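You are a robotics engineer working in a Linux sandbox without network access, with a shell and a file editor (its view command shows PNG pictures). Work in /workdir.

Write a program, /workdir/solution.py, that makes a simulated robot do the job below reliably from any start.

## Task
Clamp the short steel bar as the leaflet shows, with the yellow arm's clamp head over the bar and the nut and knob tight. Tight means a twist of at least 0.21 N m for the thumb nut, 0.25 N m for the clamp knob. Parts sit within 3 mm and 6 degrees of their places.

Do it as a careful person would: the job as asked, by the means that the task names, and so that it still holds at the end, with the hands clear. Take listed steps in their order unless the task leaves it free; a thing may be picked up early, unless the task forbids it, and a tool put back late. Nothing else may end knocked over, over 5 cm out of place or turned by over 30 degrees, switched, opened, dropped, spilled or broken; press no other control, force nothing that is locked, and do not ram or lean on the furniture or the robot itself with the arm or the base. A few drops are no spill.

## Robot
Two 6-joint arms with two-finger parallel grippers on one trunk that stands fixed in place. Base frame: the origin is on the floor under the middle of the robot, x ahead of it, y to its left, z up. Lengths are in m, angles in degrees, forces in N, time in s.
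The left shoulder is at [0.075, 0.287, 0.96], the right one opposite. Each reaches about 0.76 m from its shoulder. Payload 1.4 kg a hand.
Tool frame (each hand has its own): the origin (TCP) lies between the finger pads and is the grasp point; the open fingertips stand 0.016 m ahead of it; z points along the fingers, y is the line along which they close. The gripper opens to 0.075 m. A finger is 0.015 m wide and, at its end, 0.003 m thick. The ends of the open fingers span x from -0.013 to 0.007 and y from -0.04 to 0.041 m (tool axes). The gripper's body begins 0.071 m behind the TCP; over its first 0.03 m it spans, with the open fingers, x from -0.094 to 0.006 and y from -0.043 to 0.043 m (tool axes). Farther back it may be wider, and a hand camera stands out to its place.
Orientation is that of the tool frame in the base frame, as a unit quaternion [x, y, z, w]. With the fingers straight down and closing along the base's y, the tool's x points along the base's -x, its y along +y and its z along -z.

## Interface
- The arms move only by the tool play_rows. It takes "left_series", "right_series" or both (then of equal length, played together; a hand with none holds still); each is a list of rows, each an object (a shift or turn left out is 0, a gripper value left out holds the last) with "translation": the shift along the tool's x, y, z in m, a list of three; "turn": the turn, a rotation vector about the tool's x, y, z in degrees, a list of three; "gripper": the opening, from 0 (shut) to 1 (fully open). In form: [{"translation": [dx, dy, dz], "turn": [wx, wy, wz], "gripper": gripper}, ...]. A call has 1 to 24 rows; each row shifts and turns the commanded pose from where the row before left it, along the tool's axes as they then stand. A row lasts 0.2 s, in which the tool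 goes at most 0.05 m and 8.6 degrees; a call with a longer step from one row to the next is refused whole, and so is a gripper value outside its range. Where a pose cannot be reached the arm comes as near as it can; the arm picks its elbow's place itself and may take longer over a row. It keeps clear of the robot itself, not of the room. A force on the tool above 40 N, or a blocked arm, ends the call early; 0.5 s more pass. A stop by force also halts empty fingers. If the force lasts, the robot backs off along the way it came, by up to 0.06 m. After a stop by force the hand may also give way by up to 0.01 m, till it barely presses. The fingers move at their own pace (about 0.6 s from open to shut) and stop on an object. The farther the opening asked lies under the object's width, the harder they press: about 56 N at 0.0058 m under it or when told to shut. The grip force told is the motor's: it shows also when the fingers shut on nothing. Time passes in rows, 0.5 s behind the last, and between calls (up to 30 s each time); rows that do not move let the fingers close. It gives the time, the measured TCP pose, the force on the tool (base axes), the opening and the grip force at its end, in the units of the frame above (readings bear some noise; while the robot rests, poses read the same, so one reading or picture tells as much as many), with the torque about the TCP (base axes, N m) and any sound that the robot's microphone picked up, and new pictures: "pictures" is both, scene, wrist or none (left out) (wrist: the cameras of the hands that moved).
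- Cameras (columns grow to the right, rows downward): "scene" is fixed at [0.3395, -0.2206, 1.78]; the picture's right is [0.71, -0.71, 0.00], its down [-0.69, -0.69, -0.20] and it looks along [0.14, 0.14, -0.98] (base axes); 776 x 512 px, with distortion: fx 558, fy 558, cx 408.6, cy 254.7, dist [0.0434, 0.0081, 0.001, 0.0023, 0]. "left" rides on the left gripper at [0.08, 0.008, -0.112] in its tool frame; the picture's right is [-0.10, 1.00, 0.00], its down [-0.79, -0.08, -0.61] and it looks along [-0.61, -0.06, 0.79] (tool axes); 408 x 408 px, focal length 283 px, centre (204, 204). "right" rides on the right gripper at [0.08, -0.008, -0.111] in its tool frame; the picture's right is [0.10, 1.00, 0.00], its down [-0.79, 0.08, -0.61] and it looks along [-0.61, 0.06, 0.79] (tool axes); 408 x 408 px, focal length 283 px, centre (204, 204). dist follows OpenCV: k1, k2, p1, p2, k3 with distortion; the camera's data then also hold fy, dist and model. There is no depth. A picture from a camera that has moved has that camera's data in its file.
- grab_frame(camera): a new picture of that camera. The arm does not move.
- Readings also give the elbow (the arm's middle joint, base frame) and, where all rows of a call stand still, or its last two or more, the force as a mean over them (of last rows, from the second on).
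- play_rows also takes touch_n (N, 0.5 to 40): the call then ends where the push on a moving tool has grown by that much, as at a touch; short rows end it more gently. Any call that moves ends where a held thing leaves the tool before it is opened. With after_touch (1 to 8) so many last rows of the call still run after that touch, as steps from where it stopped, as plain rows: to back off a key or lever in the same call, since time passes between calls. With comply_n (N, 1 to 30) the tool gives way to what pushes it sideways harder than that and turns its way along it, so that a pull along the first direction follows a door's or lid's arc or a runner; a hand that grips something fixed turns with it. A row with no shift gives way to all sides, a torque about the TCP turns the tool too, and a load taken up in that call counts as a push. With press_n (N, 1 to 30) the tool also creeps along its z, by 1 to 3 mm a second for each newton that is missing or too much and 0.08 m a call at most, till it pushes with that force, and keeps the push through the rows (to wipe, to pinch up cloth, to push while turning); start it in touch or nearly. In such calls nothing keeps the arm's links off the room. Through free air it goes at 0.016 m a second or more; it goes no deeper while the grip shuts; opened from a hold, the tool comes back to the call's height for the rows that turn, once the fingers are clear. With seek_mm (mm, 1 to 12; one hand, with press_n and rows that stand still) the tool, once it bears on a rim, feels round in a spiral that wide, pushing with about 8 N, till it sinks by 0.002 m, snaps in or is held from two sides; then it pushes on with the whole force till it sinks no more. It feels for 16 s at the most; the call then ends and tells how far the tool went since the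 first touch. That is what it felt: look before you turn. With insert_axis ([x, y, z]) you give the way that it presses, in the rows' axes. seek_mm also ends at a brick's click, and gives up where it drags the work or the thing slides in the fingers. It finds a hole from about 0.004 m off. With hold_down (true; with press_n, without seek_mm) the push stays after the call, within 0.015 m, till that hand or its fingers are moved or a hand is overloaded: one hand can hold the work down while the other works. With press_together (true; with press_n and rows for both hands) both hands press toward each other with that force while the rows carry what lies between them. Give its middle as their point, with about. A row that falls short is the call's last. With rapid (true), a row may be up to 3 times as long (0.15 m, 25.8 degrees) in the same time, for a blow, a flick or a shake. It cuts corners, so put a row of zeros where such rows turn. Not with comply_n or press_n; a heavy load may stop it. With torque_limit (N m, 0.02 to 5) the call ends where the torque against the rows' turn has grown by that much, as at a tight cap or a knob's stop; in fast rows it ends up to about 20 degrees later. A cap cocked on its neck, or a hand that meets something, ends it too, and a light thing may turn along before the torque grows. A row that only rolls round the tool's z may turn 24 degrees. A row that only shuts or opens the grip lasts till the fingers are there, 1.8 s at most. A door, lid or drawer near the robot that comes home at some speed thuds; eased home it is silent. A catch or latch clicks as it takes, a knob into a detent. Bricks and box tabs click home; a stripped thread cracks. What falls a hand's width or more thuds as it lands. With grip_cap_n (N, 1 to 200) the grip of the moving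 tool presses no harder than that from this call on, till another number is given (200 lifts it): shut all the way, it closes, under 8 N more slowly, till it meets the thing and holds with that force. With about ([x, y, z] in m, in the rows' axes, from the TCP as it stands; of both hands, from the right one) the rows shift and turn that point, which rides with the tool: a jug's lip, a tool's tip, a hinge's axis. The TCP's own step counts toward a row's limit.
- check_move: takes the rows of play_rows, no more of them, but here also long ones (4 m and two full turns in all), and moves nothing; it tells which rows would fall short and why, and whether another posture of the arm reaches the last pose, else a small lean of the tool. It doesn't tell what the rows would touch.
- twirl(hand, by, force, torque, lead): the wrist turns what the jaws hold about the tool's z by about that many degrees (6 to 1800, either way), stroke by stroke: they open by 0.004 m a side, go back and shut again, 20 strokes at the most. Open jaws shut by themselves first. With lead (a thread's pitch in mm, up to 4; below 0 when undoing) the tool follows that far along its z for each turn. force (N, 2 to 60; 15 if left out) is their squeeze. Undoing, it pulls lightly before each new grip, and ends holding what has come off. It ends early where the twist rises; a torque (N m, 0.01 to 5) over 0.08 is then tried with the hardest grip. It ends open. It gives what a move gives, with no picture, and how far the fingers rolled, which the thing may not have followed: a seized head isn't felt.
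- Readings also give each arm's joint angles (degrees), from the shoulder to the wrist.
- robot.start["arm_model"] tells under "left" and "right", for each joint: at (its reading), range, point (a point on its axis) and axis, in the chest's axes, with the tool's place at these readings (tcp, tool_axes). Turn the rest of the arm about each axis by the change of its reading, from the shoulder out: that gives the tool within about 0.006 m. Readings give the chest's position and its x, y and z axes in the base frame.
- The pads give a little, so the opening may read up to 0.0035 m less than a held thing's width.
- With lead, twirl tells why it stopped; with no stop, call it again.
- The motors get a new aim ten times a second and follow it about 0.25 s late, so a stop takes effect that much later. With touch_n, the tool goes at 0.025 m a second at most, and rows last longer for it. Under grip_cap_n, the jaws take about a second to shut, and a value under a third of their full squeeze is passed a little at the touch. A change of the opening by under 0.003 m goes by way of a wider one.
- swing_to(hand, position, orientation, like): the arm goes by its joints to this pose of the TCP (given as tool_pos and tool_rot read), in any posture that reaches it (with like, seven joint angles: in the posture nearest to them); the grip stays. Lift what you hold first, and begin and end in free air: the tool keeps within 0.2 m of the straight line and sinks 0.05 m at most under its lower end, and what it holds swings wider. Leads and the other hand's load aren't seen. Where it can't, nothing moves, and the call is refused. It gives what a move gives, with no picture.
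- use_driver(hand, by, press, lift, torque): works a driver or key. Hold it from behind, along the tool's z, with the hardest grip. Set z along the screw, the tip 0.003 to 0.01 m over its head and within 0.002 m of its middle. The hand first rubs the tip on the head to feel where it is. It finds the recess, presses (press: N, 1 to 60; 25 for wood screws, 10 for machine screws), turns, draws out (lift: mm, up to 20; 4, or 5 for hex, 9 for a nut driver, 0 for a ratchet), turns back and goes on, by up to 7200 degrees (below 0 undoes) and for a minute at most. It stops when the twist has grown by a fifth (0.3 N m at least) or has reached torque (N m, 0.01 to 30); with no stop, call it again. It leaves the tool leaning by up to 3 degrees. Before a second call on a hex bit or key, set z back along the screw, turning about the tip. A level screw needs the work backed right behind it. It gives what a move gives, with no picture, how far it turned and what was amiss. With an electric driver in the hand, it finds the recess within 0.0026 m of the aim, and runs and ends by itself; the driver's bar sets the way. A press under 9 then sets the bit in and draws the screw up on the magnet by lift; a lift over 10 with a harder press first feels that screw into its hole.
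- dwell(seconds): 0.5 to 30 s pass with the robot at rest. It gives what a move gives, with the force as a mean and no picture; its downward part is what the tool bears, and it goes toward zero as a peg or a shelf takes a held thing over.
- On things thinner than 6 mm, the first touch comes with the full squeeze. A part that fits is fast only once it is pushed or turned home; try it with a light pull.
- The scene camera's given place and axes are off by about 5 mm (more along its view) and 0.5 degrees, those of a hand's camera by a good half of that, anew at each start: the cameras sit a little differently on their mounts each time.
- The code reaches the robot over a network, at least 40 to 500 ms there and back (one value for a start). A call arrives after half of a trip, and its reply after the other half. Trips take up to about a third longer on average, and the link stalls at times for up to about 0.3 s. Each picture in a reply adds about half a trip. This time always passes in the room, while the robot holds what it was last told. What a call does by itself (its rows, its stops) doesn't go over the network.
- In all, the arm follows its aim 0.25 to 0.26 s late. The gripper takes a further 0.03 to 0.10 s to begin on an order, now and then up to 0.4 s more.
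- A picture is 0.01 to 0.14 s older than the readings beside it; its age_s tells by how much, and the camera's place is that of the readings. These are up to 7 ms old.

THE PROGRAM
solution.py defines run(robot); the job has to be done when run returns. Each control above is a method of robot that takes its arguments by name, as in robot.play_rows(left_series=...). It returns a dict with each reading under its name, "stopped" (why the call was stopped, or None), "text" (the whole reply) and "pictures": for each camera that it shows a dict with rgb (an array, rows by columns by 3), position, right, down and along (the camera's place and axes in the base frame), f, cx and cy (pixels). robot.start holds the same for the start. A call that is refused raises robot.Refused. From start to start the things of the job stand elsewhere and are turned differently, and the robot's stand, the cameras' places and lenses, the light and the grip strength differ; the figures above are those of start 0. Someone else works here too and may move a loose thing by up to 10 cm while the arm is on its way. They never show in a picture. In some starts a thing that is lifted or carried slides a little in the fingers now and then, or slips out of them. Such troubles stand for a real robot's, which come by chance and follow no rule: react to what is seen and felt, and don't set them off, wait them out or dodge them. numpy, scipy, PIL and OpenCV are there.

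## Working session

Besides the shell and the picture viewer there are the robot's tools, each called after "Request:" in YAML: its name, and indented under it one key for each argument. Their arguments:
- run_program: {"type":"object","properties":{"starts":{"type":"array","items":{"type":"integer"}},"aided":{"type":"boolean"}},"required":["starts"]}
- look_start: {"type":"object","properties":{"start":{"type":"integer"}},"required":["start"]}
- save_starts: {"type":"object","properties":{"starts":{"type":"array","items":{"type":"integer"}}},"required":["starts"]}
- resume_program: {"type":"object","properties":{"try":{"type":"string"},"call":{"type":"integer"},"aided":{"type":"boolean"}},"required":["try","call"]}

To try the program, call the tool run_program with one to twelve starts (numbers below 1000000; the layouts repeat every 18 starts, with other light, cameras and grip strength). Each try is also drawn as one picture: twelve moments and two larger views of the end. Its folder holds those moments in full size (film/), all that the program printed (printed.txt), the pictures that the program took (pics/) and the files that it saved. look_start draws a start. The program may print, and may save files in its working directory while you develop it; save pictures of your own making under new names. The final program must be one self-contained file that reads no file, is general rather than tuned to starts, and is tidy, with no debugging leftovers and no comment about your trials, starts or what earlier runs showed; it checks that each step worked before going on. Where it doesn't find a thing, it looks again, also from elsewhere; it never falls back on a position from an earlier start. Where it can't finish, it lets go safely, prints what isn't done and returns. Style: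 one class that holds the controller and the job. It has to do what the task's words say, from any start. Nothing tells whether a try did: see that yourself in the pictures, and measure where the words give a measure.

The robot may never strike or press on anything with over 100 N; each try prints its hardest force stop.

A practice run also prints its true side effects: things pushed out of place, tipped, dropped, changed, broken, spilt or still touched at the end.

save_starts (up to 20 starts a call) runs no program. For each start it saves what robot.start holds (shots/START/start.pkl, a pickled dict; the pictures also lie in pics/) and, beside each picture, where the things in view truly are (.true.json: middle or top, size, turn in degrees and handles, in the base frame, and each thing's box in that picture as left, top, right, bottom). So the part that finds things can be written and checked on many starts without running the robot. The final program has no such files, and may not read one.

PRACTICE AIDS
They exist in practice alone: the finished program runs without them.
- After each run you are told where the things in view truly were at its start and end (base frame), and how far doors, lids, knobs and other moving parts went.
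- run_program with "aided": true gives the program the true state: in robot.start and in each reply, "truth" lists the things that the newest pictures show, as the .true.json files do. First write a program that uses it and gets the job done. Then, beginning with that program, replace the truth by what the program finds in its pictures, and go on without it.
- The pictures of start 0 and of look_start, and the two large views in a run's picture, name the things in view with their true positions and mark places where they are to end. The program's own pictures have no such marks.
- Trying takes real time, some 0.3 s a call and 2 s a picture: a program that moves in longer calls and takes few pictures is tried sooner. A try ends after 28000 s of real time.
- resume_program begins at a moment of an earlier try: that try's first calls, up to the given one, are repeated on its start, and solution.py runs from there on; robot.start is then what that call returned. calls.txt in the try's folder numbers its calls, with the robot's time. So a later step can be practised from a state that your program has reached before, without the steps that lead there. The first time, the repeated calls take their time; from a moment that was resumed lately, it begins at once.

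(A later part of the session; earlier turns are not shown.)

Request:
run_program:
  starts: [540,542,544,545,546,547,549,550,551,552,553,554]

```text
start 540: the program ran to its end; ended at 1189 s after 538 calls; force stops 0; side effects: none; picture: runs/049_start540/film.png
truly, at the start (base frame, m): vee block middle [0.281, 0.017, 0.755], turned 48.0 degrees; vee block middle [0.231, 0.169, 0.755], turned -17.0 degrees; end stop middle [0.43, 0.236, 0.753], turned -115.0 degrees; short steel bar middle [0.361, 0.113, 0.76], turned -45.0 degrees; index pin middle [0.636, -0.177, 0.767], turned -45.0 degrees; small ram middle [0.679, -0.219, 0.776], turned -45.0 degrees; thumb nut middle [0.588, -0.274, 0.748], turned -10.0 degrees; clamp knob middle [0.67, -0.344, 0.754], turned -77.0 degrees; small clamp arm middle [0.483, 0.073, 0.832], slid to 0.0 (shut 0.0, open 0.164)
truly, at the end (base frame, m): vee block middle [0.554, -0.04, 0.767], turned -45.0 degrees; vee block middle [0.5, -0.094, 0.767], turned 135.0 degrees; end stop middle [0.461, -0.133, 0.765], turned 135.0 degrees; short steel bar middle [0.526, -0.068, 0.782], turned -45.0 degrees; index pin middle [0.608, 0.014, 0.851], turned 4.0 degrees; thumb nut middle [0.449, -0.145, 0.785], turned 15.0 degrees; clamp knob middle [0.527, -0.067, 0.86], turned 136.0 degrees; shaft collar middle [0.155, 0.488, 0.748], turned -45.0 degrees; flat parts box right lid wing middle [0.093, 0.613, 0.741], turned to 0.0 degrees (shut 90.0, open 0.0); leaflet middle [0.236, 0.78, 0.873], turned -45.0 degrees
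truly, parts that move: small clamp arm slides from 0 (shut) to 164 (open) mm: 0 at the start, 0 to 132.5 on the way, 129.8 at the end; flat parts box right lid wing turns from 90 (shut) to 0 (open) degrees: 0 at the start, 0 to 0 on the way, 0 at the end
The bar is clamped.

start 542: the program ran to its end; ended at 1148 s after 604 calls; force stops 1, the hardest at 40 N; side effects: none; picture: runs/049_start542/film.png
truly, at the start (base frame, m): vee block middle [0.274, 0.261, 0.755], turned -25.0 degrees; vee block middle [0.2, 0.096, 0.755], turned -58.0 degrees; end stop middle [0.402, 0.253, 0.753], turned 70.0 degrees; short steel bar middle [0.326, 0.148, 0.76], turned -45.0 degrees; index pin middle [0.601, -0.141, 0.767], turned -45.0 degrees; small ram middle [0.643, -0.184, 0.776], turned -45.0 degrees; thumb nut middle [0.754, -0.201, 0.748], turned 24.0 degrees; clamp knob middle [0.531, -0.196, 0.754], turned 157.0 degrees; small clamp arm middle [0.447, 0.108, 0.832], slid to 0.0 (shut 0.0, open 0.164)
truly, at the end (base frame, m): vee block middle [0.518, -0.005, 0.767], turned -45.0 degrees; vee block middle [0.464, -0.059, 0.767], turned -45.0 degrees; end stop middle [0.425, -0.098, 0.765], turned 135.0 degrees; short steel bar middle [0.49, -0.033, 0.782], turned -45.0 degrees; index pin middle [0.573, 0.05, 0.851], turned 4.0 degrees; thumb nut middle [0.414, -0.109, 0.785], turned 97.0 degrees; clamp knob middle [0.491, -0.032, 0.86], turned 3.0 degrees; shaft collar middle [0.12, 0.523, 0.748], turned -45.0 degrees; flat parts box right back ear middle [0.008, 0.585, 0.741], turned to 0.0 degrees (shut 90.0, open 0.0); flat parts box right lid wing middle [0.057, 0.648, 0.741], turned to 0.0 degrees (shut 90.0, open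 0.0); flat parts box right side middle [-0.05, 0.527, 0.741], turned to 0.0 degrees (shut 90.0, open 0.0)
truly, parts that move: small clamp arm slides from 0 (shut) to 164 (open) mm: 0 at the start, 0 to 130.1 on the way, 129.8 at the end; flat parts box right side turns from 90 (shut) to 0 (open) degrees: 0 at the start, 0 to 0 on the way, 0 at the end; flat parts box right front ear turns from 90 (shut) to 0 (open) degrees: -0 at the start, -0 to -0 on the way, -0 at the end; flat parts box right lid wing turns from 90 (shut) to 0 (open) degrees: 0 at the start, 0 to 0 on the way, 0 at the end; flat parts box right back ear turns from 90 (shut) to 0 (open) degrees: 0 at the start, 0 to 0 on the way, 0 at the end
The bar is clamped.

start 544: the program ran to its end; ended at 1037 s after 534 calls; force stops 0; side effects: none; picture: runs/049_start544/film.png
truly, at the start (base frame, m): vee block middle [0.22, 0.052, 0.755], turned 3.0 degrees; vee block middle [0.263, 0.191, 0.755], turned 178.0 degrees; end stop middle [0.274, 0.31, 0.753], turned 168.0 degrees; short steel bar middle [0.326, 0.148, 0.76], turned -45.0 degrees; index pin middle [0.601, -0.141, 0.767], turned -45.0 degrees; small ram middle [0.643, -0.184, 0.776], turned -45.0 degrees; thumb nut middle [0.619, -0.263, 0.748], turned -63.0 degrees; clamp knob middle [0.665, -0.033, 0.754], turned -73.0 degrees; small clamp arm middle [0.447, 0.108, 0.832], slid to 0.0 (shut 0.0, open 0.164); leaflet middle [0.531, 0.299, 0.873], turned -48.0 degrees
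truly, at the end (base frame, m): vee block middle [0.465, -0.059, 0.767], turned -45.0 degrees; vee block middle [0.518, -0.005, 0.767], turned 135.0 degrees; end stop middle [0.425, -0.098, 0.765], turned 135.0 degrees; short steel bar middle [0.49, -0.033, 0.782], turned -45.0 degrees; index pin middle [0.572, 0.049, 0.851], turned 4.0 degrees; small ram middle [0.491, -0.032, 0.83], turned -16.0 degrees; thumb nut middle [0.414, -0.109, 0.785], turned -32.0 degrees; clamp knob middle [0.491, -0.032, 0.86], turned 123.0 degrees; leaflet middle [0.531, 0.299, 0.873], turned -48.0 degrees; flat parts box right back ear middle [0.008, 0.585, 0.741], turned to 0.0 degrees (shut 90.0, open 0.0); flat parts box right lid wing middle [0.057, 0.648, 0.741], turned to 0.0 degrees (shut 90.0, open 0.0); flat parts box right side middle [-0.05, 0.527, 0.741], turned to 0.0 degrees (shut 90.0, open 0.0)
truly, parts that move: small clamp arm slides from 0 (shut) to 164 (open) mm: 0 at the start, 0 to 129.9 on the way, 129.8 at the end; flat parts box right back ear turns from 90 (shut) to 0 (open) degrees: 0 at the start, 0 to 0 on the way, 0 at the end; flat parts box right lid wing turns from 90 (shut) to 0 (open) degrees: 0 at the start, 0 to 0 on the way, 0 at the end; flat parts box right side turns from 90 (shut) to 0 (open) degrees: 0 at the start, 0 to 0 on the way, 0 at the end; flat parts box right front ear turns from 90 (shut) to 0 (open) degrees: -0 at the start, -0 to -0 on the way, -0 at the end
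The bar is clamped.

start 545: the program ran to its end; ended at 1171 s after 673 calls; force stops 1, the hardest at 40 N; side effects: none; picture: runs/049_start545/film.png
truly, at the start (base frame, m): vee block middle [0.301, 0.201, 0.755], turned 26.0 degrees; vee block middle [0.195, 0.072, 0.755], turned 87.0 degrees; end stop middle [0.192, 0.186, 0.753], turned -61.0 degrees; short steel bar middle [0.326, 0.148, 0.76], turned -45.0 degrees; index pin middle [0.601, -0.141, 0.767], turned -45.0 degrees; small ram middle [0.644, -0.184, 0.776], turned -45.0 degrees; thumb nut middle [0.712, -0.224, 0.748], turned 102.0 degrees; clamp knob middle [0.506, -0.232, 0.754], turned 156.0 degrees; small clamp arm middle [0.447, 0.108, 0.832], slid to 0.0 (shut 0.0, open 0.164); leaflet middle [0.641, 0.237, 0.873], turned -37.0 degrees
truly, at the end (base frame, m): vee block middle [0.518, -0.004, 0.767], turned -45.0 degrees; vee block middle [0.464, -0.058, 0.767], turned -45.0 degrees; end stop middle [0.425, -0.098, 0.765], turned 135.0 degrees; short steel bar middle [0.49, -0.032, 0.782], turned -45.0 degrees; index pin middle [0.573, 0.049, 0.851], turned 5.0 degrees; thumb nut middle [0.414, -0.109, 0.785], turned 91.0 degrees; clamp knob middle [0.492, -0.032, 0.86], turned 9.0 degrees; shaft collar middle [0.12, 0.523, 0.748], turned -45.0 degrees; flat parts box right lid wing middle [0.057, 0.648, 0.741], turned to 0.0 degrees (shut 90.0, open 0.0); flat parts box right side middle [-0.05, 0.527, 0.741], turned to 0.0 degrees (shut 90.0, open 0.0); leaflet middle [0.641, 0.237, 0.873], turned -37.0 degrees
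truly, parts that move: small clamp arm slides from 0 (shut) to 164 (open) mm: 0 at the start, 0 to 131.1 on the way, 131.1 at the end; flat parts box right back ear turns from 90 (shut) to 0 (open) degrees: 0 at the start, 0 to 0 on the way, 0 at the end; flat parts box right side turns from 90 (shut) to 0 (open) degrees: 0 at the start, 0 to 0 on the way, 0 at the end; flat parts box right lid wing turns from 90 (shut) to 0 (open) degrees: 0 at the start, 0 to 0 on the way, 0 at the end; flat parts box right front ear turns from 90 (shut) to 0 (open) degrees: -0 at the start, -0 to -0 on the way, -0 at the end
The bar is clamped.

start 546: the program ran to its end; ended at 1145 s after 609 calls; force stops 0; side effects: none; picture: runs/049_start546/film.png
truly, at the start (base frame, m): vee block middle [0.229, 0.135, 0.755], turned 22.0 degrees; vee block middle [0.381, 0.255, 0.755], turned -44.0 degrees; end stop middle [0.32, 0.312, 0.753], turned -50.0 degrees; short steel bar middle [0.326, 0.148, 0.76], turned -45.0 degrees; index pin middle [0.601, -0.141, 0.767], turned -45.0 degrees; small ram middle [0.643, -0.184, 0.776], turned -45.0 degrees; thumb nut middle [0.523, -0.185, 0.748], turned 153.0 degrees; clamp knob middle [0.687, -0.263, 0.754], turned 59.0 degrees; small clamp arm middle [0.447, 0.108, 0.832], slid to 0.0 (shut 0.0, open 0.164); leaflet middle [0.657, 0.298, 0.873], turned -55.0 degrees
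truly, at the end (base frame, m): vee block middle [0.465, -0.059, 0.767], turned -45.0 degrees; vee block middle [0.518, -0.005, 0.767], turned -45.0 degrees; end stop middle [0.425, -0.098, 0.765], turned -45.0 degrees; short steel bar middle [0.49, -0.033, 0.782], turned -45.0 degrees; index pin middle [0.574, 0.049, 0.851], turned 0.0 degrees; thumb nut middle [0.414, -0.109, 0.785], turned 175.0 degrees; clamp knob middle [0.493, -0.033, 0.86], turned -91.0 degrees; shaft collar middle [0.12, 0.523, 0.748], turned -45.0 degrees; flat parts box right back ear middle [0.008, 0.585, 0.741], turned to 0.0 degrees (shut 90.0, open 0.0); flat parts box right lid wing middle [0.057, 0.648, 0.741], turned to 0.0 degrees (shut 90.0, open 0.0); leaflet middle [0.657, 0.298, 0.873], turned -55.0 degrees; flat parts box right side middle [-0.05, 0.527, 0.741], turned to 0.0 degrees (shut 90.0, open 0.0)
truly, parts that move: small clamp arm slides from 0 (shut) to 164 (open) mm: 0 at the start, 0 to 131.9 on the way, 131.9 at the end; flat parts box right back ear turns from 90 (shut) to 0 (open) degrees: 0 at the start, 0 to 0 on the way, 0 at the end; flat parts box right lid wing turns from 90 (shut) to 0 (open) degrees: 0 at the start, 0 to 0 on the way, 0 at the end; flat parts box right side turns from 90 (shut) to 0 (open) degrees: 0 at the start, 0 to 0 on the way, 0 at the end; flat parts box right front ear turns from 90 (shut) to 0 (open) degrees: -0 at the start, -0 to -0 on the way, -0 at the end
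The bar is clamped.

start 547: the program ran to its end; ended at 1312 s after 669 calls; force stops 0; side effects: none; picture: runs/049_start547/film.png
truly, at the start (base frame, m): vee block middle [0.209, 0.087, 0.755], turned 5.0 degrees; vee block middle [0.237, 0.184, 0.755], turned 96.0 degrees; end stop middle [0.322, 0.238, 0.753], turned -64.0 degrees; short steel bar middle [0.326, 0.148, 0.76], turned -45.0 degrees; index pin middle [0.601, -0.141, 0.767], turned -45.0 degrees; small ram middle [0.644, -0.184, 0.776], turned -45.0 degrees; thumb nut middle [0.695, -0.137, 0.748], turned 82.0 degrees; clamp knob middle [0.522, -0.234, 0.754], turned -55.0 degrees; small clamp arm middle [0.447, 0.108, 0.832], slid to 0.0 (shut 0.0, open 0.164); leaflet middle [0.589, 0.274, 0.873], turned -52.0 degrees
truly, at the end (base frame, m): vee block middle [0.465, -0.059, 0.767], turned 135.0 degrees; vee block middle [0.518, -0.005, 0.767], turned 135.0 degrees; end stop middle [0.425, -0.098, 0.765], turned 135.0 degrees; short steel bar middle [0.491, -0.032, 0.782], turned -45.0 degrees; index pin middle [0.574, 0.049, 0.851], turned 0.0 degrees; thumb nut middle [0.414, -0.109, 0.785], turned 163.0 degrees; clamp knob middle [0.493, -0.033, 0.86], turned -178.0 degrees; leaflet middle [0.589, 0.274, 0.873], turned -52.0 degrees; flat parts box right back ear middle [0.007, 0.585, 0.741], turned to 0.0 degrees (shut 90.0, open 0.0); flat parts box right lid wing middle [0.057, 0.648, 0.741], turned to 0.0 degrees (shut 90.0, open 0.0); flat parts box right side middle [-0.05, 0.527, 0.741], turned to 0.0 degrees (shut 90.0, open 0.0)
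truly, parts that move: small clamp arm slides from 0 (shut) to 164 (open) mm: 0 at the start, 0 to 131.9 on the way, 131.8 at the end; flat parts box right back ear turns from 90 (shut) to 0 (open) degrees: 0 at the start, 0 to 0 on the way, 0 at the end; flat parts box right lid wing turns from 90 (shut) to 0 (open) degrees: 0 at the start, 0 to 0 on the way, 0 at the end; flat parts box right side turns from 90 (shut) to 0 (open) degrees: 0 at the start, 0 to 0 on the way, 0 at the end; flat parts box right front ear turns from 90 (shut) to 0 (open) degrees: -0 at the start, -0 to -0 on the way, -0 at the end
The bar is clamped.

start 549: the program ran to its end; ended at 1008 s after 557 calls; force stops 0; side effects: none; picture: runs/049_start549/film.png
truly, at the start (base frame, m): vee block middle [0.515, -0.027, 0.755], turned -162.0 degrees; vee block middle [0.383, -0.079, 0.755], turned -24.0 degrees; end stop middle [0.46, 0.108, 0.753], turned 143.0 degrees; short steel bar middle [0.485, -0.076, 0.76], turned -90.0 degrees; index pin middle [0.475, -0.475, 0.767], turned -90.0 degrees; small ram middle [0.475, -0.535, 0.776], turned -90.0 degrees; thumb nut middle [0.552, -0.506, 0.748], turned 134.0 degrees; clamp knob middle [0.391, -0.614, 0.754], turned -154.0 degrees; brass flange middle [0.425, 0.335, 0.749], turned -90.0 degrees; flat parts box right front ear middle [0.403, 0.458, 0.741], turned to -0.0 degrees (shut 90.0, open 0.0); steel pinion middle [0.515, 0.325, 0.748], turned -90.0 degrees; flat parts box right side middle [0.487, 0.458, 0.741], turned to 0.0 degrees (shut 90.0, open 0.0); flat parts box inner wall middle [0.358, 0.575, 0.741], turned to 0.0 degrees (shut 90.0, open 0.0); flat parts box wall top middle [0.381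, 0.575, 0.741], turned to -0.0 degrees (shut 90.0, open 0.0); flat parts box front wall middle [0.405, 0.575, 0.741], turned to -0.0 degrees (shut 90.0, open 0.0); flat parts box right back ear middle [0.569, 0.458, 0.741], turned to 0.0 degrees (shut 90.0, open 0.0)
truly, at the end (base frame, m): vee block middle [0.437, -0.32, 0.767], turned 90.0 degrees; vee block middle [0.513, -0.32, 0.767], turned -90.0 degrees; end stop middle [0.382, -0.32, 0.765], turned 91.0 degrees; short steel bar middle [0.474, -0.32, 0.782], turned -90.0 degrees; index pin middle [0.589, -0.319, 0.851], turned -20.0 degrees; thumb nut middle [0.365, -0.32, 0.785], turned 157.0 degrees; clamp knob middle [0.475, -0.32, 0.86], turned 69.0 degrees; small clamp arm middle [0.543, -0.32, 0.832], slid to 0.13 (shut 0.0, open 0.164); flat parts box right side middle [0.487, 0.458, 0.741], turned to 0.0 degrees (shut 90.0, open 0.0); flat parts box middle [0.487, 0.575, 0.741], turned -90.0 degrees; flat parts box right back ear middle [0.569, 0.458, 0.741], turned to 0.0 degrees (shut 90.0, open 0.0); shaft collar middle [0.605, 0.335, 0.748], turned -90.0 degrees
truly, parts that move: flat parts box right front ear turns from 90 (shut) to 0 (open) degrees: -0 at the start, -0 to -0 on the way, -0 at the end; flat parts box right side turns from 90 (shut) to 0 (open) degrees: 0 at the start, 0 to 0 on the way, 0 at the end; flat parts box inner wall turns from 90 (shut) to 0 (open) degrees: 0 at the start, 0 to 0 on the way, 0 at the end; flat parts box wall top turns from 90 (shut) to 0 (open) degrees: -0 at the start, -0 to -0 on the way, -0 at the end; flat parts box front wall turns from 90 (shut) to 0 (open) degrees: -0 at the start, -0 to -0 on the way, -0 at the end; flat parts box right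 back ear turns from 90 (shut) to 0 (open) degrees: 0 at the start, 0 to 0 on the way, 0 at the end; small clamp arm slides from 0 (shut) to 164 (open) mm: 0 at the start, 0 to 130.5 on the way, 130 at the end; flat parts box back wall turns from 90 (shut) to 0 (open) degrees: -0 at the start, -0 to -0 on the way, -0 at the end
The bar is clamped.

start 550: the program ran to its end; ended at 861 s after 466 calls; force stops 0; side effects: cl knob on the floor; picture: runs/049_start550/film.png
truly, at the start (base frame, m): vee block middle [0.325, -0.085, 0.755], turned -127.0 degrees; vee block middle [0.44, 0.009, 0.755], turned -63.0 degrees; end stop middle [0.357, 0.009, 0.753], turned 31.0 degrees; short steel bar middle [0.485, -0.076, 0.76], turned -90.0 degrees; index pin middle [0.475, -0.475, 0.767], turned -90.0 degrees; small ram middle [0.475, -0.535, 0.776], turned -90.0 degrees; thumb nut middle [0.57, -0.55, 0.748], turned -8.0 degrees; clamp knob middle [0.316, -0.376, 0.754], turned -141.0 degrees; brass flange middle [0.425, 0.335, 0.749], turned -90.0 degrees; flat parts box right front ear middle [0.403, 0.458, 0.741], turned to -0.0 degrees (shut 90.0, open 0.0); steel pinion middle [0.515, 0.325, 0.748], turned -90.0 degrees; flat parts box right side middle [0.487, 0.458, 0.741], turned to 0.0 degrees (shut 90.0, open 0.0); flat parts box inner wall middle [0.358, 0.575, 0.741], turned to 0.0 degrees (shut 90.0, open 0.0); flat parts box wall top middle [0.381, 0.575, 0.741], turned to -0.0 degrees (shut 90.0, open 0.0); flat parts box front wall middle [0.405, 0.575, 0.741], turned to -0.0 degrees (shut 90.0, open 0.0); flat parts box right back ear middle [0.569, 0.458, 0.741], turned to 0.0 degrees (shut 90.0, open 0.0)
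truly, at the end (base frame, m): vee block middle [0.513, -0.32, 0.767], turned 90.0 degrees; vee block middle [0.437, -0.32, 0.767], turned -90.0 degrees; end stop middle [0.382, -0.32, 0.765], turned -90.0 degrees; short steel bar middle [0.474, -0.32, 0.783], turned -90.0 degrees; index pin middle [0.589, -0.32, 0.851], turned -21.0 degrees; small ram middle [0.475, -0.319, 0.831], turned -100.0 degrees; thumb nut middle [0.365, -0.32, 0.785], turned 54.0 degrees; brass flange middle [0.425, 0.335, 0.749], turned -90.0 degrees; small clamp arm middle [0.543, -0.32, 0.832], slid to 0.1297 (shut 0.0, open 0.164); flat parts box right back ear middle [0.569, 0.458, 0.741], turned to 0.0 degrees (shut 90.0, open 0.0)
truly, parts that move: flat parts box right front ear turns from 90 (shut) to 0 (open) degrees: -0 at the start, -0 to -0 on the way, -0 at the end; flat parts box right side turns from 90 (shut) to 0 (open) degrees: 0 at the start, 0 to 0 on the way, 0 at the end; flat parts box inner wall turns from 90 (shut) to 0 (open) degrees: 0 at the start, 0 to 0 on the way, 0 at the end; flat parts box wall top turns from 90 (shut) to 0 (open) degrees: -0 at the start, -0 to -0 on the way, -0 at the end; flat parts box front wall turns from 90 (shut) to 0 (open) degrees: -0 at the start, -0 to -0 on the way, -0 at the end; flat parts box right back ear turns from 90 (shut) to 0 (open) degrees: 0 at the start, 0 to 0 on the way, 0 at the end; small clamp arm slides from 0 (shut) to 164 (open) mm: 0 at the start, 0 to 131 on the way, 129.7 at the end; flat parts box right lid wing turns from 90 (shut) to 0 (open) degrees: 0 at the start, 0 to 0 on the way, 0 at the end
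Stopped: the clamp knob was not found. Not done: clamp knob tight.

start 551: the program ran to its end; ended at 1222 s after 592 calls; force stops 0; side effects: none; picture: runs/049_start551/film.png
truly, at the start (base frame, m): vee block middle [0.244, 0.062, 0.755], turned -115.0 degrees; vee block middle [0.347, 0.278, 0.755], turned 104.0 degrees; end stop middle [0.195, 0.182, 0.753], turned -24.0 degrees; short steel bar middle [0.326, 0.148, 0.76], turned -45.0 degrees; index pin middle [0.601, -0.141, 0.767], turned -45.0 degrees; small ram middle [0.644, -0.184, 0.776], turned -45.0 degrees; thumb nut middle [0.535, -0.173, 0.748], turned -90.0 degrees; clamp knob middle [0.717, -0.197, 0.754], turned 47.0 degrees; small clamp arm middle [0.447, 0.108, 0.832], slid to 0.0 (shut 0.0, open 0.164)
truly, at the end (base frame, m): vee block middle [0.518, -0.005, 0.767], turned -45.0 degrees; vee block middle [0.465, -0.058, 0.767], turned 135.0 degrees; end stop middle [0.425, -0.098, 0.765], turned 135.0 degrees; short steel bar middle [0.49, -0.032, 0.782], turned -45.0 degrees; index pin middle [0.573, 0.05, 0.851], turned 4.0 degrees; thumb nut middle [0.414, -0.109, 0.785], turned -77.0 degrees; clamp knob middle [0.491, -0.031, 0.86], turned -97.0 degrees; shaft collar middle [0.12, 0.523, 0.748], turned -45.0 degrees; flat parts box right back ear middle [0.007, 0.585, 0.741], turned to 0.0 degrees (shut 90.0, open 0.0); flat parts box right lid wing middle [0.057, 0.648, 0.741], turned to 0.0 degrees (shut 90.0, open 0.0); leaflet middle [0.635, 0.292, 0.873], turned -50.0 degrees; flat parts box right side middle [-0.05, 0.527, 0.741], turned to 0.0 degrees (shut 90.0, open 0.0)
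truly, parts that move: small clamp arm slides from 0 (shut) to 164 (open) mm: 0 at the start, 0 to 130 on the way, 129.1 at the end; flat parts box right side turns from 90 (shut) to 0 (open) degrees: 0 at the start, 0 to 0 on the way, 0 at the end; flat parts box right front ear turns from 90 (shut) to 0 (open) degrees: -0 at the start, -0 to -0 on the way, -0 at the end; flat parts box right lid wing turns from 90 (shut) to 0 (open) degrees: 0 at the start, 0 to 0 on the way, 0 at the end; flat parts box right back ear turns from 90 (shut) to 0 (open) degrees: 0 at the start, 0 to 0 on the way, 0 at the end
The bar is clamped.

start 552: the program ran to its end; ended at 1226 s after 561 calls; force stops 0; side effects: none; picture: runs/049_start552/film.png
truly, at the start (base frame, m): vee block middle [0.339, 0.24, 0.755], turned -14.0 degrees; vee block middle [0.216, 0.064, 0.755], turned -123.0 degrees; end stop middle [0.209, 0.171, 0.753], turned 24.0 degrees; short steel bar middle [0.361, 0.113, 0.76], turned -45.0 degrees; index pin middle [0.636, -0.177, 0.767], turned -45.0 degrees; small ram middle [0.679, -0.219, 0.776], turned -45.0 degrees; thumb nut middle [0.653, -0.328, 0.748], turned -27.0 degrees; clamp knob middle [0.545, -0.237, 0.754], turned 38.0 degrees; small clamp arm middle [0.483, 0.073, 0.832], slid to 0.0 (shut 0.0, open 0.164); leaflet middle [0.593, 0.25, 0.873], turned -45.0 degrees
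truly, at the end (base frame, m): vee block middle [0.554, -0.04, 0.767], turned -45.0 degrees; vee block middle [0.5, -0.093, 0.767], turned 135.0 degrees; end stop middle [0.46, -0.133, 0.765], turned 135.0 degrees; short steel bar middle [0.525, -0.068, 0.782], turned -45.0 degrees; index pin middle [0.609, 0.014, 0.851], turned 0.0 degrees; thumb nut middle [0.449, -0.145, 0.785], turned 22.0 degrees; clamp knob middle [0.528, -0.068, 0.86], turned -132.0 degrees; shaft collar middle [0.155, 0.488, 0.748], turned -45.0 degrees; leaflet middle [0.593, 0.25, 0.873], turned -45.0 degrees
truly, parts that move: small clamp arm slides from 0 (shut) to 164 (open) mm: 0 at the start, 0 to 131.8 on the way, 131.8 at the end; flat parts box right lid wing turns from 90 (shut) to 0 (open) degrees: 0 at the start, 0 to 0 on the way, 0 at the end; flat parts box right back ear turns from 90 (shut) to 0 (open) degrees: 0 at the start, 0 to 0 on the way, 0 at the end
The bar is clamped.

start 553: the program ran to its end; ended at 1144 s after 621 calls; force stops 0; side effects: none; picture: runs/049_start553/film.png
truly, at the start (base frame, m): vee block middle [0.232, 0.055, 0.755], turned 54.0 degrees; vee block middle [0.181, 0.133, 0.755], turned 24.0 degrees; end stop middle [0.325, 0.241, 0.753], turned -134.0 degrees; short steel bar middle [0.326, 0.148, 0.76], turned -45.0 degrees; index pin middle [0.601, -0.141, 0.767], turned -45.0 degrees; small ram middle [0.643, -0.184, 0.776], turned -45.0 degrees; thumb nut middle [0.658, -0.284, 0.748], turned -44.0 degrees; clamp knob middle [0.662, -0.031, 0.754], turned -47.0 degrees; small clamp arm middle [0.447, 0.108, 0.832], slid to 0.0 (shut 0.0, open 0.164)
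truly, at the end (base frame, m): vee block middle [0.518, -0.005, 0.767], turned -45.0 degrees; vee block middle [0.465, -0.058, 0.767], turned -45.0 degrees; end stop middle [0.425, -0.097, 0.765], turned 135.0 degrees; short steel bar middle [0.491, -0.032, 0.782], turned -45.0 degrees; index pin middle [0.572, 0.049, 0.851], turned 4.0 degrees; thumb nut middle [0.414, -0.109, 0.785], turned -14.0 degrees; clamp knob middle [0.492, -0.032, 0.86], turned 137.0 degrees; shaft collar middle [0.12, 0.523, 0.748], turned -45.0 degrees; flat parts box right back ear middle [0.008, 0.585, 0.741], turned to 0.0 degrees (shut 90.0, open 0.0); flat parts box right side middle [-0.05, 0.527, 0.741], turned to 0.0 degrees (shut 90.0, open 0.0)
truly, parts that move: small clamp arm slides from 0 (shut) to 164 (open) mm: 0 at the start, 0 to 130.5 on the way, 130.5 at the end; flat parts box right lid wing turns from 90 (shut) to 0 (open) degrees: 0 at the start, 0 to 0 on the way, 0 at the end; flat parts box right back ear turns from 90 (shut) to 0 (open) degrees: 0 at the start, 0 to 0 on the way, 0 at the end; flat parts box right side turns from 90 (shut) to 0 (open) degrees: 0 at the start, 0 to 0 on the way, 0 at the end
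The bar is clamped.

start 554: the program ran to its end; ended at 1042 s after 542 calls; force stops 0; side effects: none; picture: runs/049_start554/film.png
truly, at the start (base frame, m): vee block middle [0.308, -0.028, 0.755], turned 103.0 degrees; vee block middle [0.4, -0.053, 0.755], turned -128.0 degrees; end stop middle [0.585, -0.06, 0.753], turned 72.0 degrees; short steel bar middle [0.435, -0.126, 0.76], turned -90.0 degrees; index pin middle [0.425, -0.525, 0.767], turned -90.0 degrees; small ram middle [0.425, -0.585, 0.776], turned -90.0 degrees; thumb nut middle [0.53, -0.601, 0.748], turned -93.0 degrees; clamp knob middle [0.306, -0.609, 0.754], turned 49.0 degrees; brass flange middle [0.375, 0.285, 0.749], turned -90.0 degrees; flat parts box right front ear middle [0.353, 0.408, 0.741], turned to -0.0 degrees (shut 90.0, open 0.0); steel pinion middle [0.465, 0.275, 0.748], turned -90.0 degrees; small clamp arm middle [0.493, -0.24, 0.832], slid to 0.0 (shut 0.0, open 0.164); flat parts box right side middle [0.437, 0.408, 0.741], turned to 0.0 degrees (shut 90.0, open 0.0); flat parts box inner wall middle [0.308, 0.525, 0.741], turned to 0.0 degrees (shut 90.0, open 0.0); flat parts box wall top middle [0.331, 0.525, 0.741], turned to -0.0 degrees (shut 90.0, open 0.0); flat parts box front wall middle [0.355, 0.525, 0.741], turned to -0.0 degrees (shut 90.0, open 0.0)
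truly, at the end (base frame, m): vee block middle [0.387, -0.37, 0.767], turned 90.0 degrees; vee block middle [0.463, -0.37, 0.767], turned 90.0 degrees; end stop middle [0.332, -0.37, 0.765], turned 90.0 degrees; short steel bar middle [0.425, -0.37, 0.782], turned -90.0 degrees; index pin middle [0.54, -0.369, 0.851], turned -18.0 degrees; thumb nut middle [0.315, -0.37, 0.785], turned -154.0 degrees; clamp knob middle [0.425, -0.369, 0.86], turned -93.0 degrees; small clamp arm middle [0.493, -0.369, 0.832], slid to 0.1285 (shut 0.0, open 0.164); flat parts box right front ear middle [0.353, 0.408, 0.741], turned to -0.0 degrees (shut 90.0, open 0.0); flat parts box inner wall middle [0.308, 0.525, 0.741], turned to 0.0 degrees (shut 90.0, open 0.0); flat parts box wall top middle [0.331, 0.525, 0.741], turned to -0.0 degrees (shut 90.0, open 0.0); flat parts box front wall middle [0.355, 0.525, 0.741], turned to -0.0 degrees (shut 90.0, open 0.0); brass flange middle [0.375, 0.285, 0.749], turned -90.0 degrees; flat parts box right side middle [0.437, 0.408, 0.741], turned to 0.0 degrees (shut 90.0, open 0.0); flat parts box middle [0.437, 0.525, 0.741], turned -90.0 degrees; steel pinion middle [0.465, 0.275, 0.748], turned -90.0 degrees
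truly, parts that move: flat parts box right front ear turns from 90 (shut) to 0 (open) degrees: -0 at the start, -0 to -0 on the way, -0 at the end; small clamp arm slides from 0 (shut) to 164 (open) mm: 0 at the start, 0 to 129.5 on the way, 128.5 at the end; flat parts box right side turns from 90 (shut) to 0 (open) degrees: 0 at the start, 0 to 0 on the way, 0 at the end; flat parts box inner wall turns from 90 (shut) to 0 (open) degrees: 0 at the start, 0 to 0 on the way, 0 at the end; flat parts box wall top turns from 90 (shut) to 0 (open) degrees: -0 at the start, -0 to -0 on the way, -0 at the end; flat parts box front wall turns from 90 (shut) to 0 (open) degrees: -0 at the start, -0 to -0 on the way, -0 at the end
The bar is clamped.
```

View /workdir/runs/049_start550/film.png

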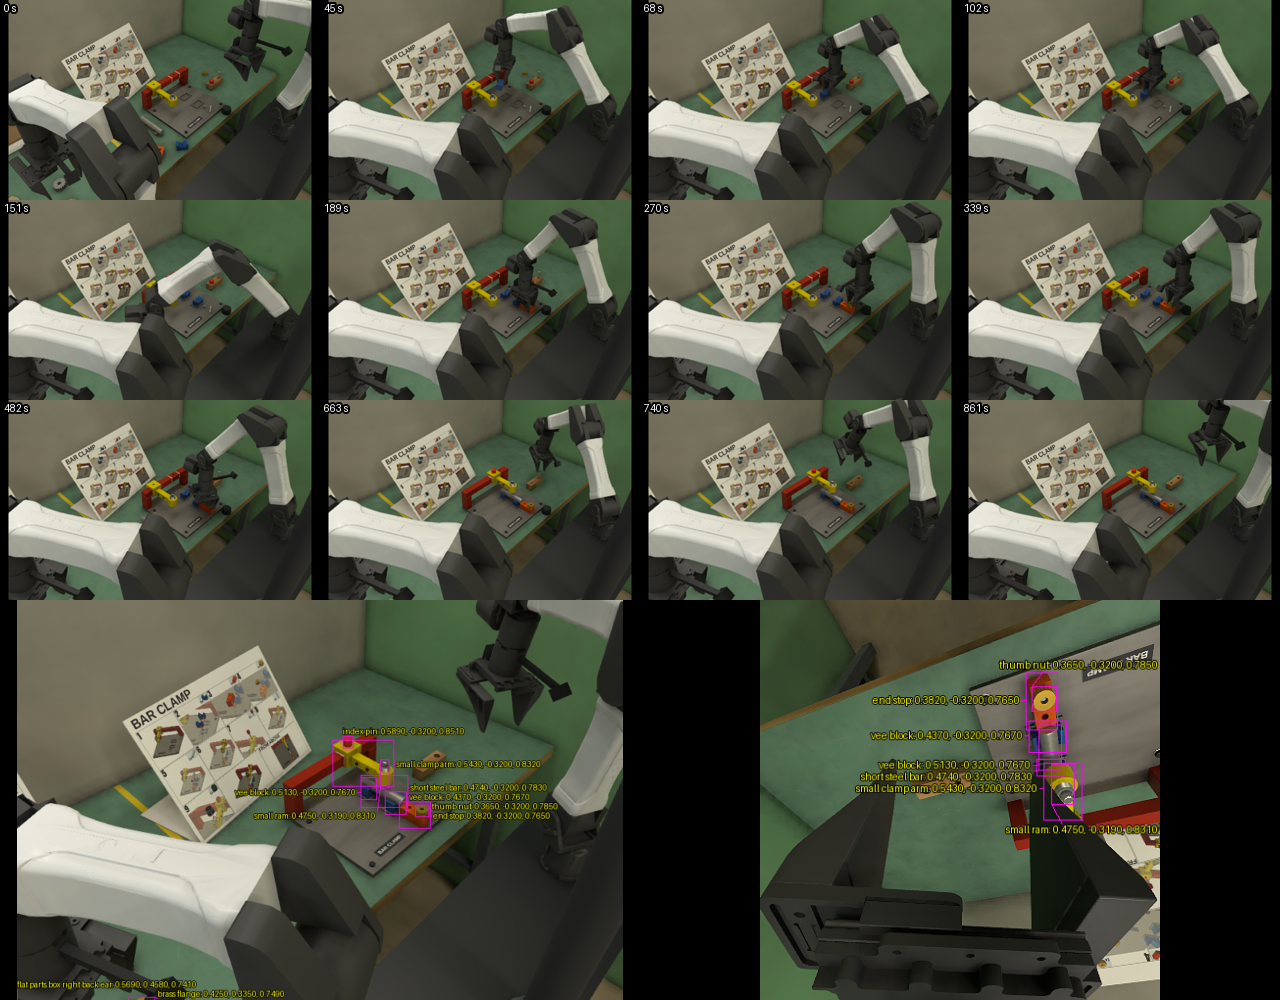

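```bash
cd /workdir; ls runs/049_start550; tail -45 runs/049_start550/calls.txt | cut -c1-200; ls runs/049_start550/pics | tail -90 | grep png | tr '\n' ' '
```

```text
calls.txt
film
film.png
pics
printed.txt
solution.py
422 726.4 s play_rows
423 729.3 s play_rows
424 732.0 s play_rows
425 734.6 s play_rows
426 737.1 s play_rows
427 739.6 s play_rows
428 743.5 s play_rows
429 745.3 s play_rows
430 747.2 s play_rows
431 751.2 s play_rows
432 754.2 s play_rows
433 757.1 s play_rows
434 760.0 s play_rows
435 763.4 s play_rows
436 765.7 s play_rows
437 768.4 s play_rows
438 771.2 s play_rows
439 774.7 s play_rows
440 777.8 s play_rows
441 781.0 s play_rows
442 785.4 s play_rows
443 787.1 s play_rows
444 790.5 s play_rows
445 794.2 s play_rows
446 797.7 s play_rows
447 801.3 s play_rows
448 804.0 s play_rows
449 806.4 s play_rows
450 811.1 s play_rows
451 816.5 s play_rows
452 819.9 s play_rows
453 823.4 s play_rows
454 826.2 s play_rows
455 829.6 s play_rows
456 834.3 s play_rows
457 836.1 s play_rows
458 840.2 s play_rows
459 844.4 s play_rows
460 847.4 s play_rows
461 851.6 s play_rows
462 854.7 s play_rows
463 855.6 s play_rows
464 856.4 s play_rows
465 858.2 s play_rows
466 860.9 s play_rows
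451_right.png 454_right.png 457_right.png 458_right.png 462_right.png 464_right.png 466_right.png 469_right.png 470_right.png 471_right.png 472_right.png 473_right.png 474_right.png 475_right.png 476_right.png 478_right.png 479_right.png 480_right.png 482_left.png 484_right.png 485_right.png 486_right.png 487_right.png 488_right.png 489_right.png 490_right.png 491_right.png 493_right.png 494_right.png 495_right.png 497_left.png 499_right.png 500_right.png 501_right.png 502_right.png 503_right.png 504_right.png 506_right.png 507_right.png 508_right.png 509_right.png 511_left.png 512_left.png 514_right.png 517_right.png 
```

```bash
cd /workdir; cmp solution.py fallback.py && echo same; ls runs/049_start550; ls runs/049_start550/pics | wc -l; cat runs/049_start550/printed.txt; tail -n 80 runs/049_start550/calls.txt | cut -c1-200
```

```text
same
calls.txt
film
film.png
pics
printed.txt
solution.py
290
Stopped: the clamp knob was not found. Not done: clamp knob tight.
387 674.6 s play_rows
388 675.6 s play_rows
389 677.4 s play_rows
390 683.0 s play_rows
391 684.8 s play_rows
392 686.1 s play_rows
393 687.3 s play_rows
394 688.5 s play_rows
395 688.5 s grab_frame
396 690.2 s play_rows
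397 691.4 s play_rows
398 692.6 s play_rows
399 694.2 s play_rows
400 695.4 s play_rows
401 696.6 s play_rows
402 697.8 s play_rows
403 697.9 s grab_frame
404 702.2 s play_rows
405 702.3 s grab_frame
406 703.5 s play_rows
407 704.5 s play_rows
408 706.3 s play_rows
409 709.6 s play_rows
410 711.5 s play_rows
411 712.7 s play_rows
412 713.9 s play_rows
413 713.9 s grab_frame
414 715.2 s play_rows
415 715.3 s grab_frame
416 717.3 s play_rows
417 719.7 s play_rows
418 720.5 s swing_to
419 721.9 s play_rows
420 722.0 s grab_frame
421 724.1 s play_rows
422 726.4 s play_rows
423 729.3 s play_rows
424 732.0 s play_rows
425 734.6 s play_rows
426 737.1 s play_rows
427 739.6 s play_rows
428 743.5 s play_rows
429 745.3 s play_rows
430 747.2 s play_rows
431 751.2 s play_rows
432 754.2 s play_rows
433 757.1 s play_rows
434 760.0 s play_rows
435 763.4 s play_rows
436 765.7 s play_rows
437 768.4 s play_rows
438 771.2 s play_rows
439 774.7 s play_rows
440 777.8 s play_rows
441 781.0 s play_rows
442 785.4 s play_rows
443 787.1 s play_rows
444 790.5 s play_rows
445 794.2 s play_rows
446 797.7 s play_rows
447 801.3 s play_rows
448 804.0 s play_rows
449 806.4 s play_rows
450 811.1 s play_rows
451 816.5 s play_rows
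452 819.9 s play_rows
453 823.4 s play_rows
454 826.2 s play_rows
455 829.6 s play_rows
456 834.3 s play_rows
457 836.1 s play_rows
458 840.2 s play_rows
459 844.4 s play_rows
460 847.4 s play_rows
461 851.6 s play_rows
462 854.7 s play_rows
463 855.6 s play_rows
464 856.4 s play_rows
465 858.2 s play_rows
466 860.9 s play_rows
```

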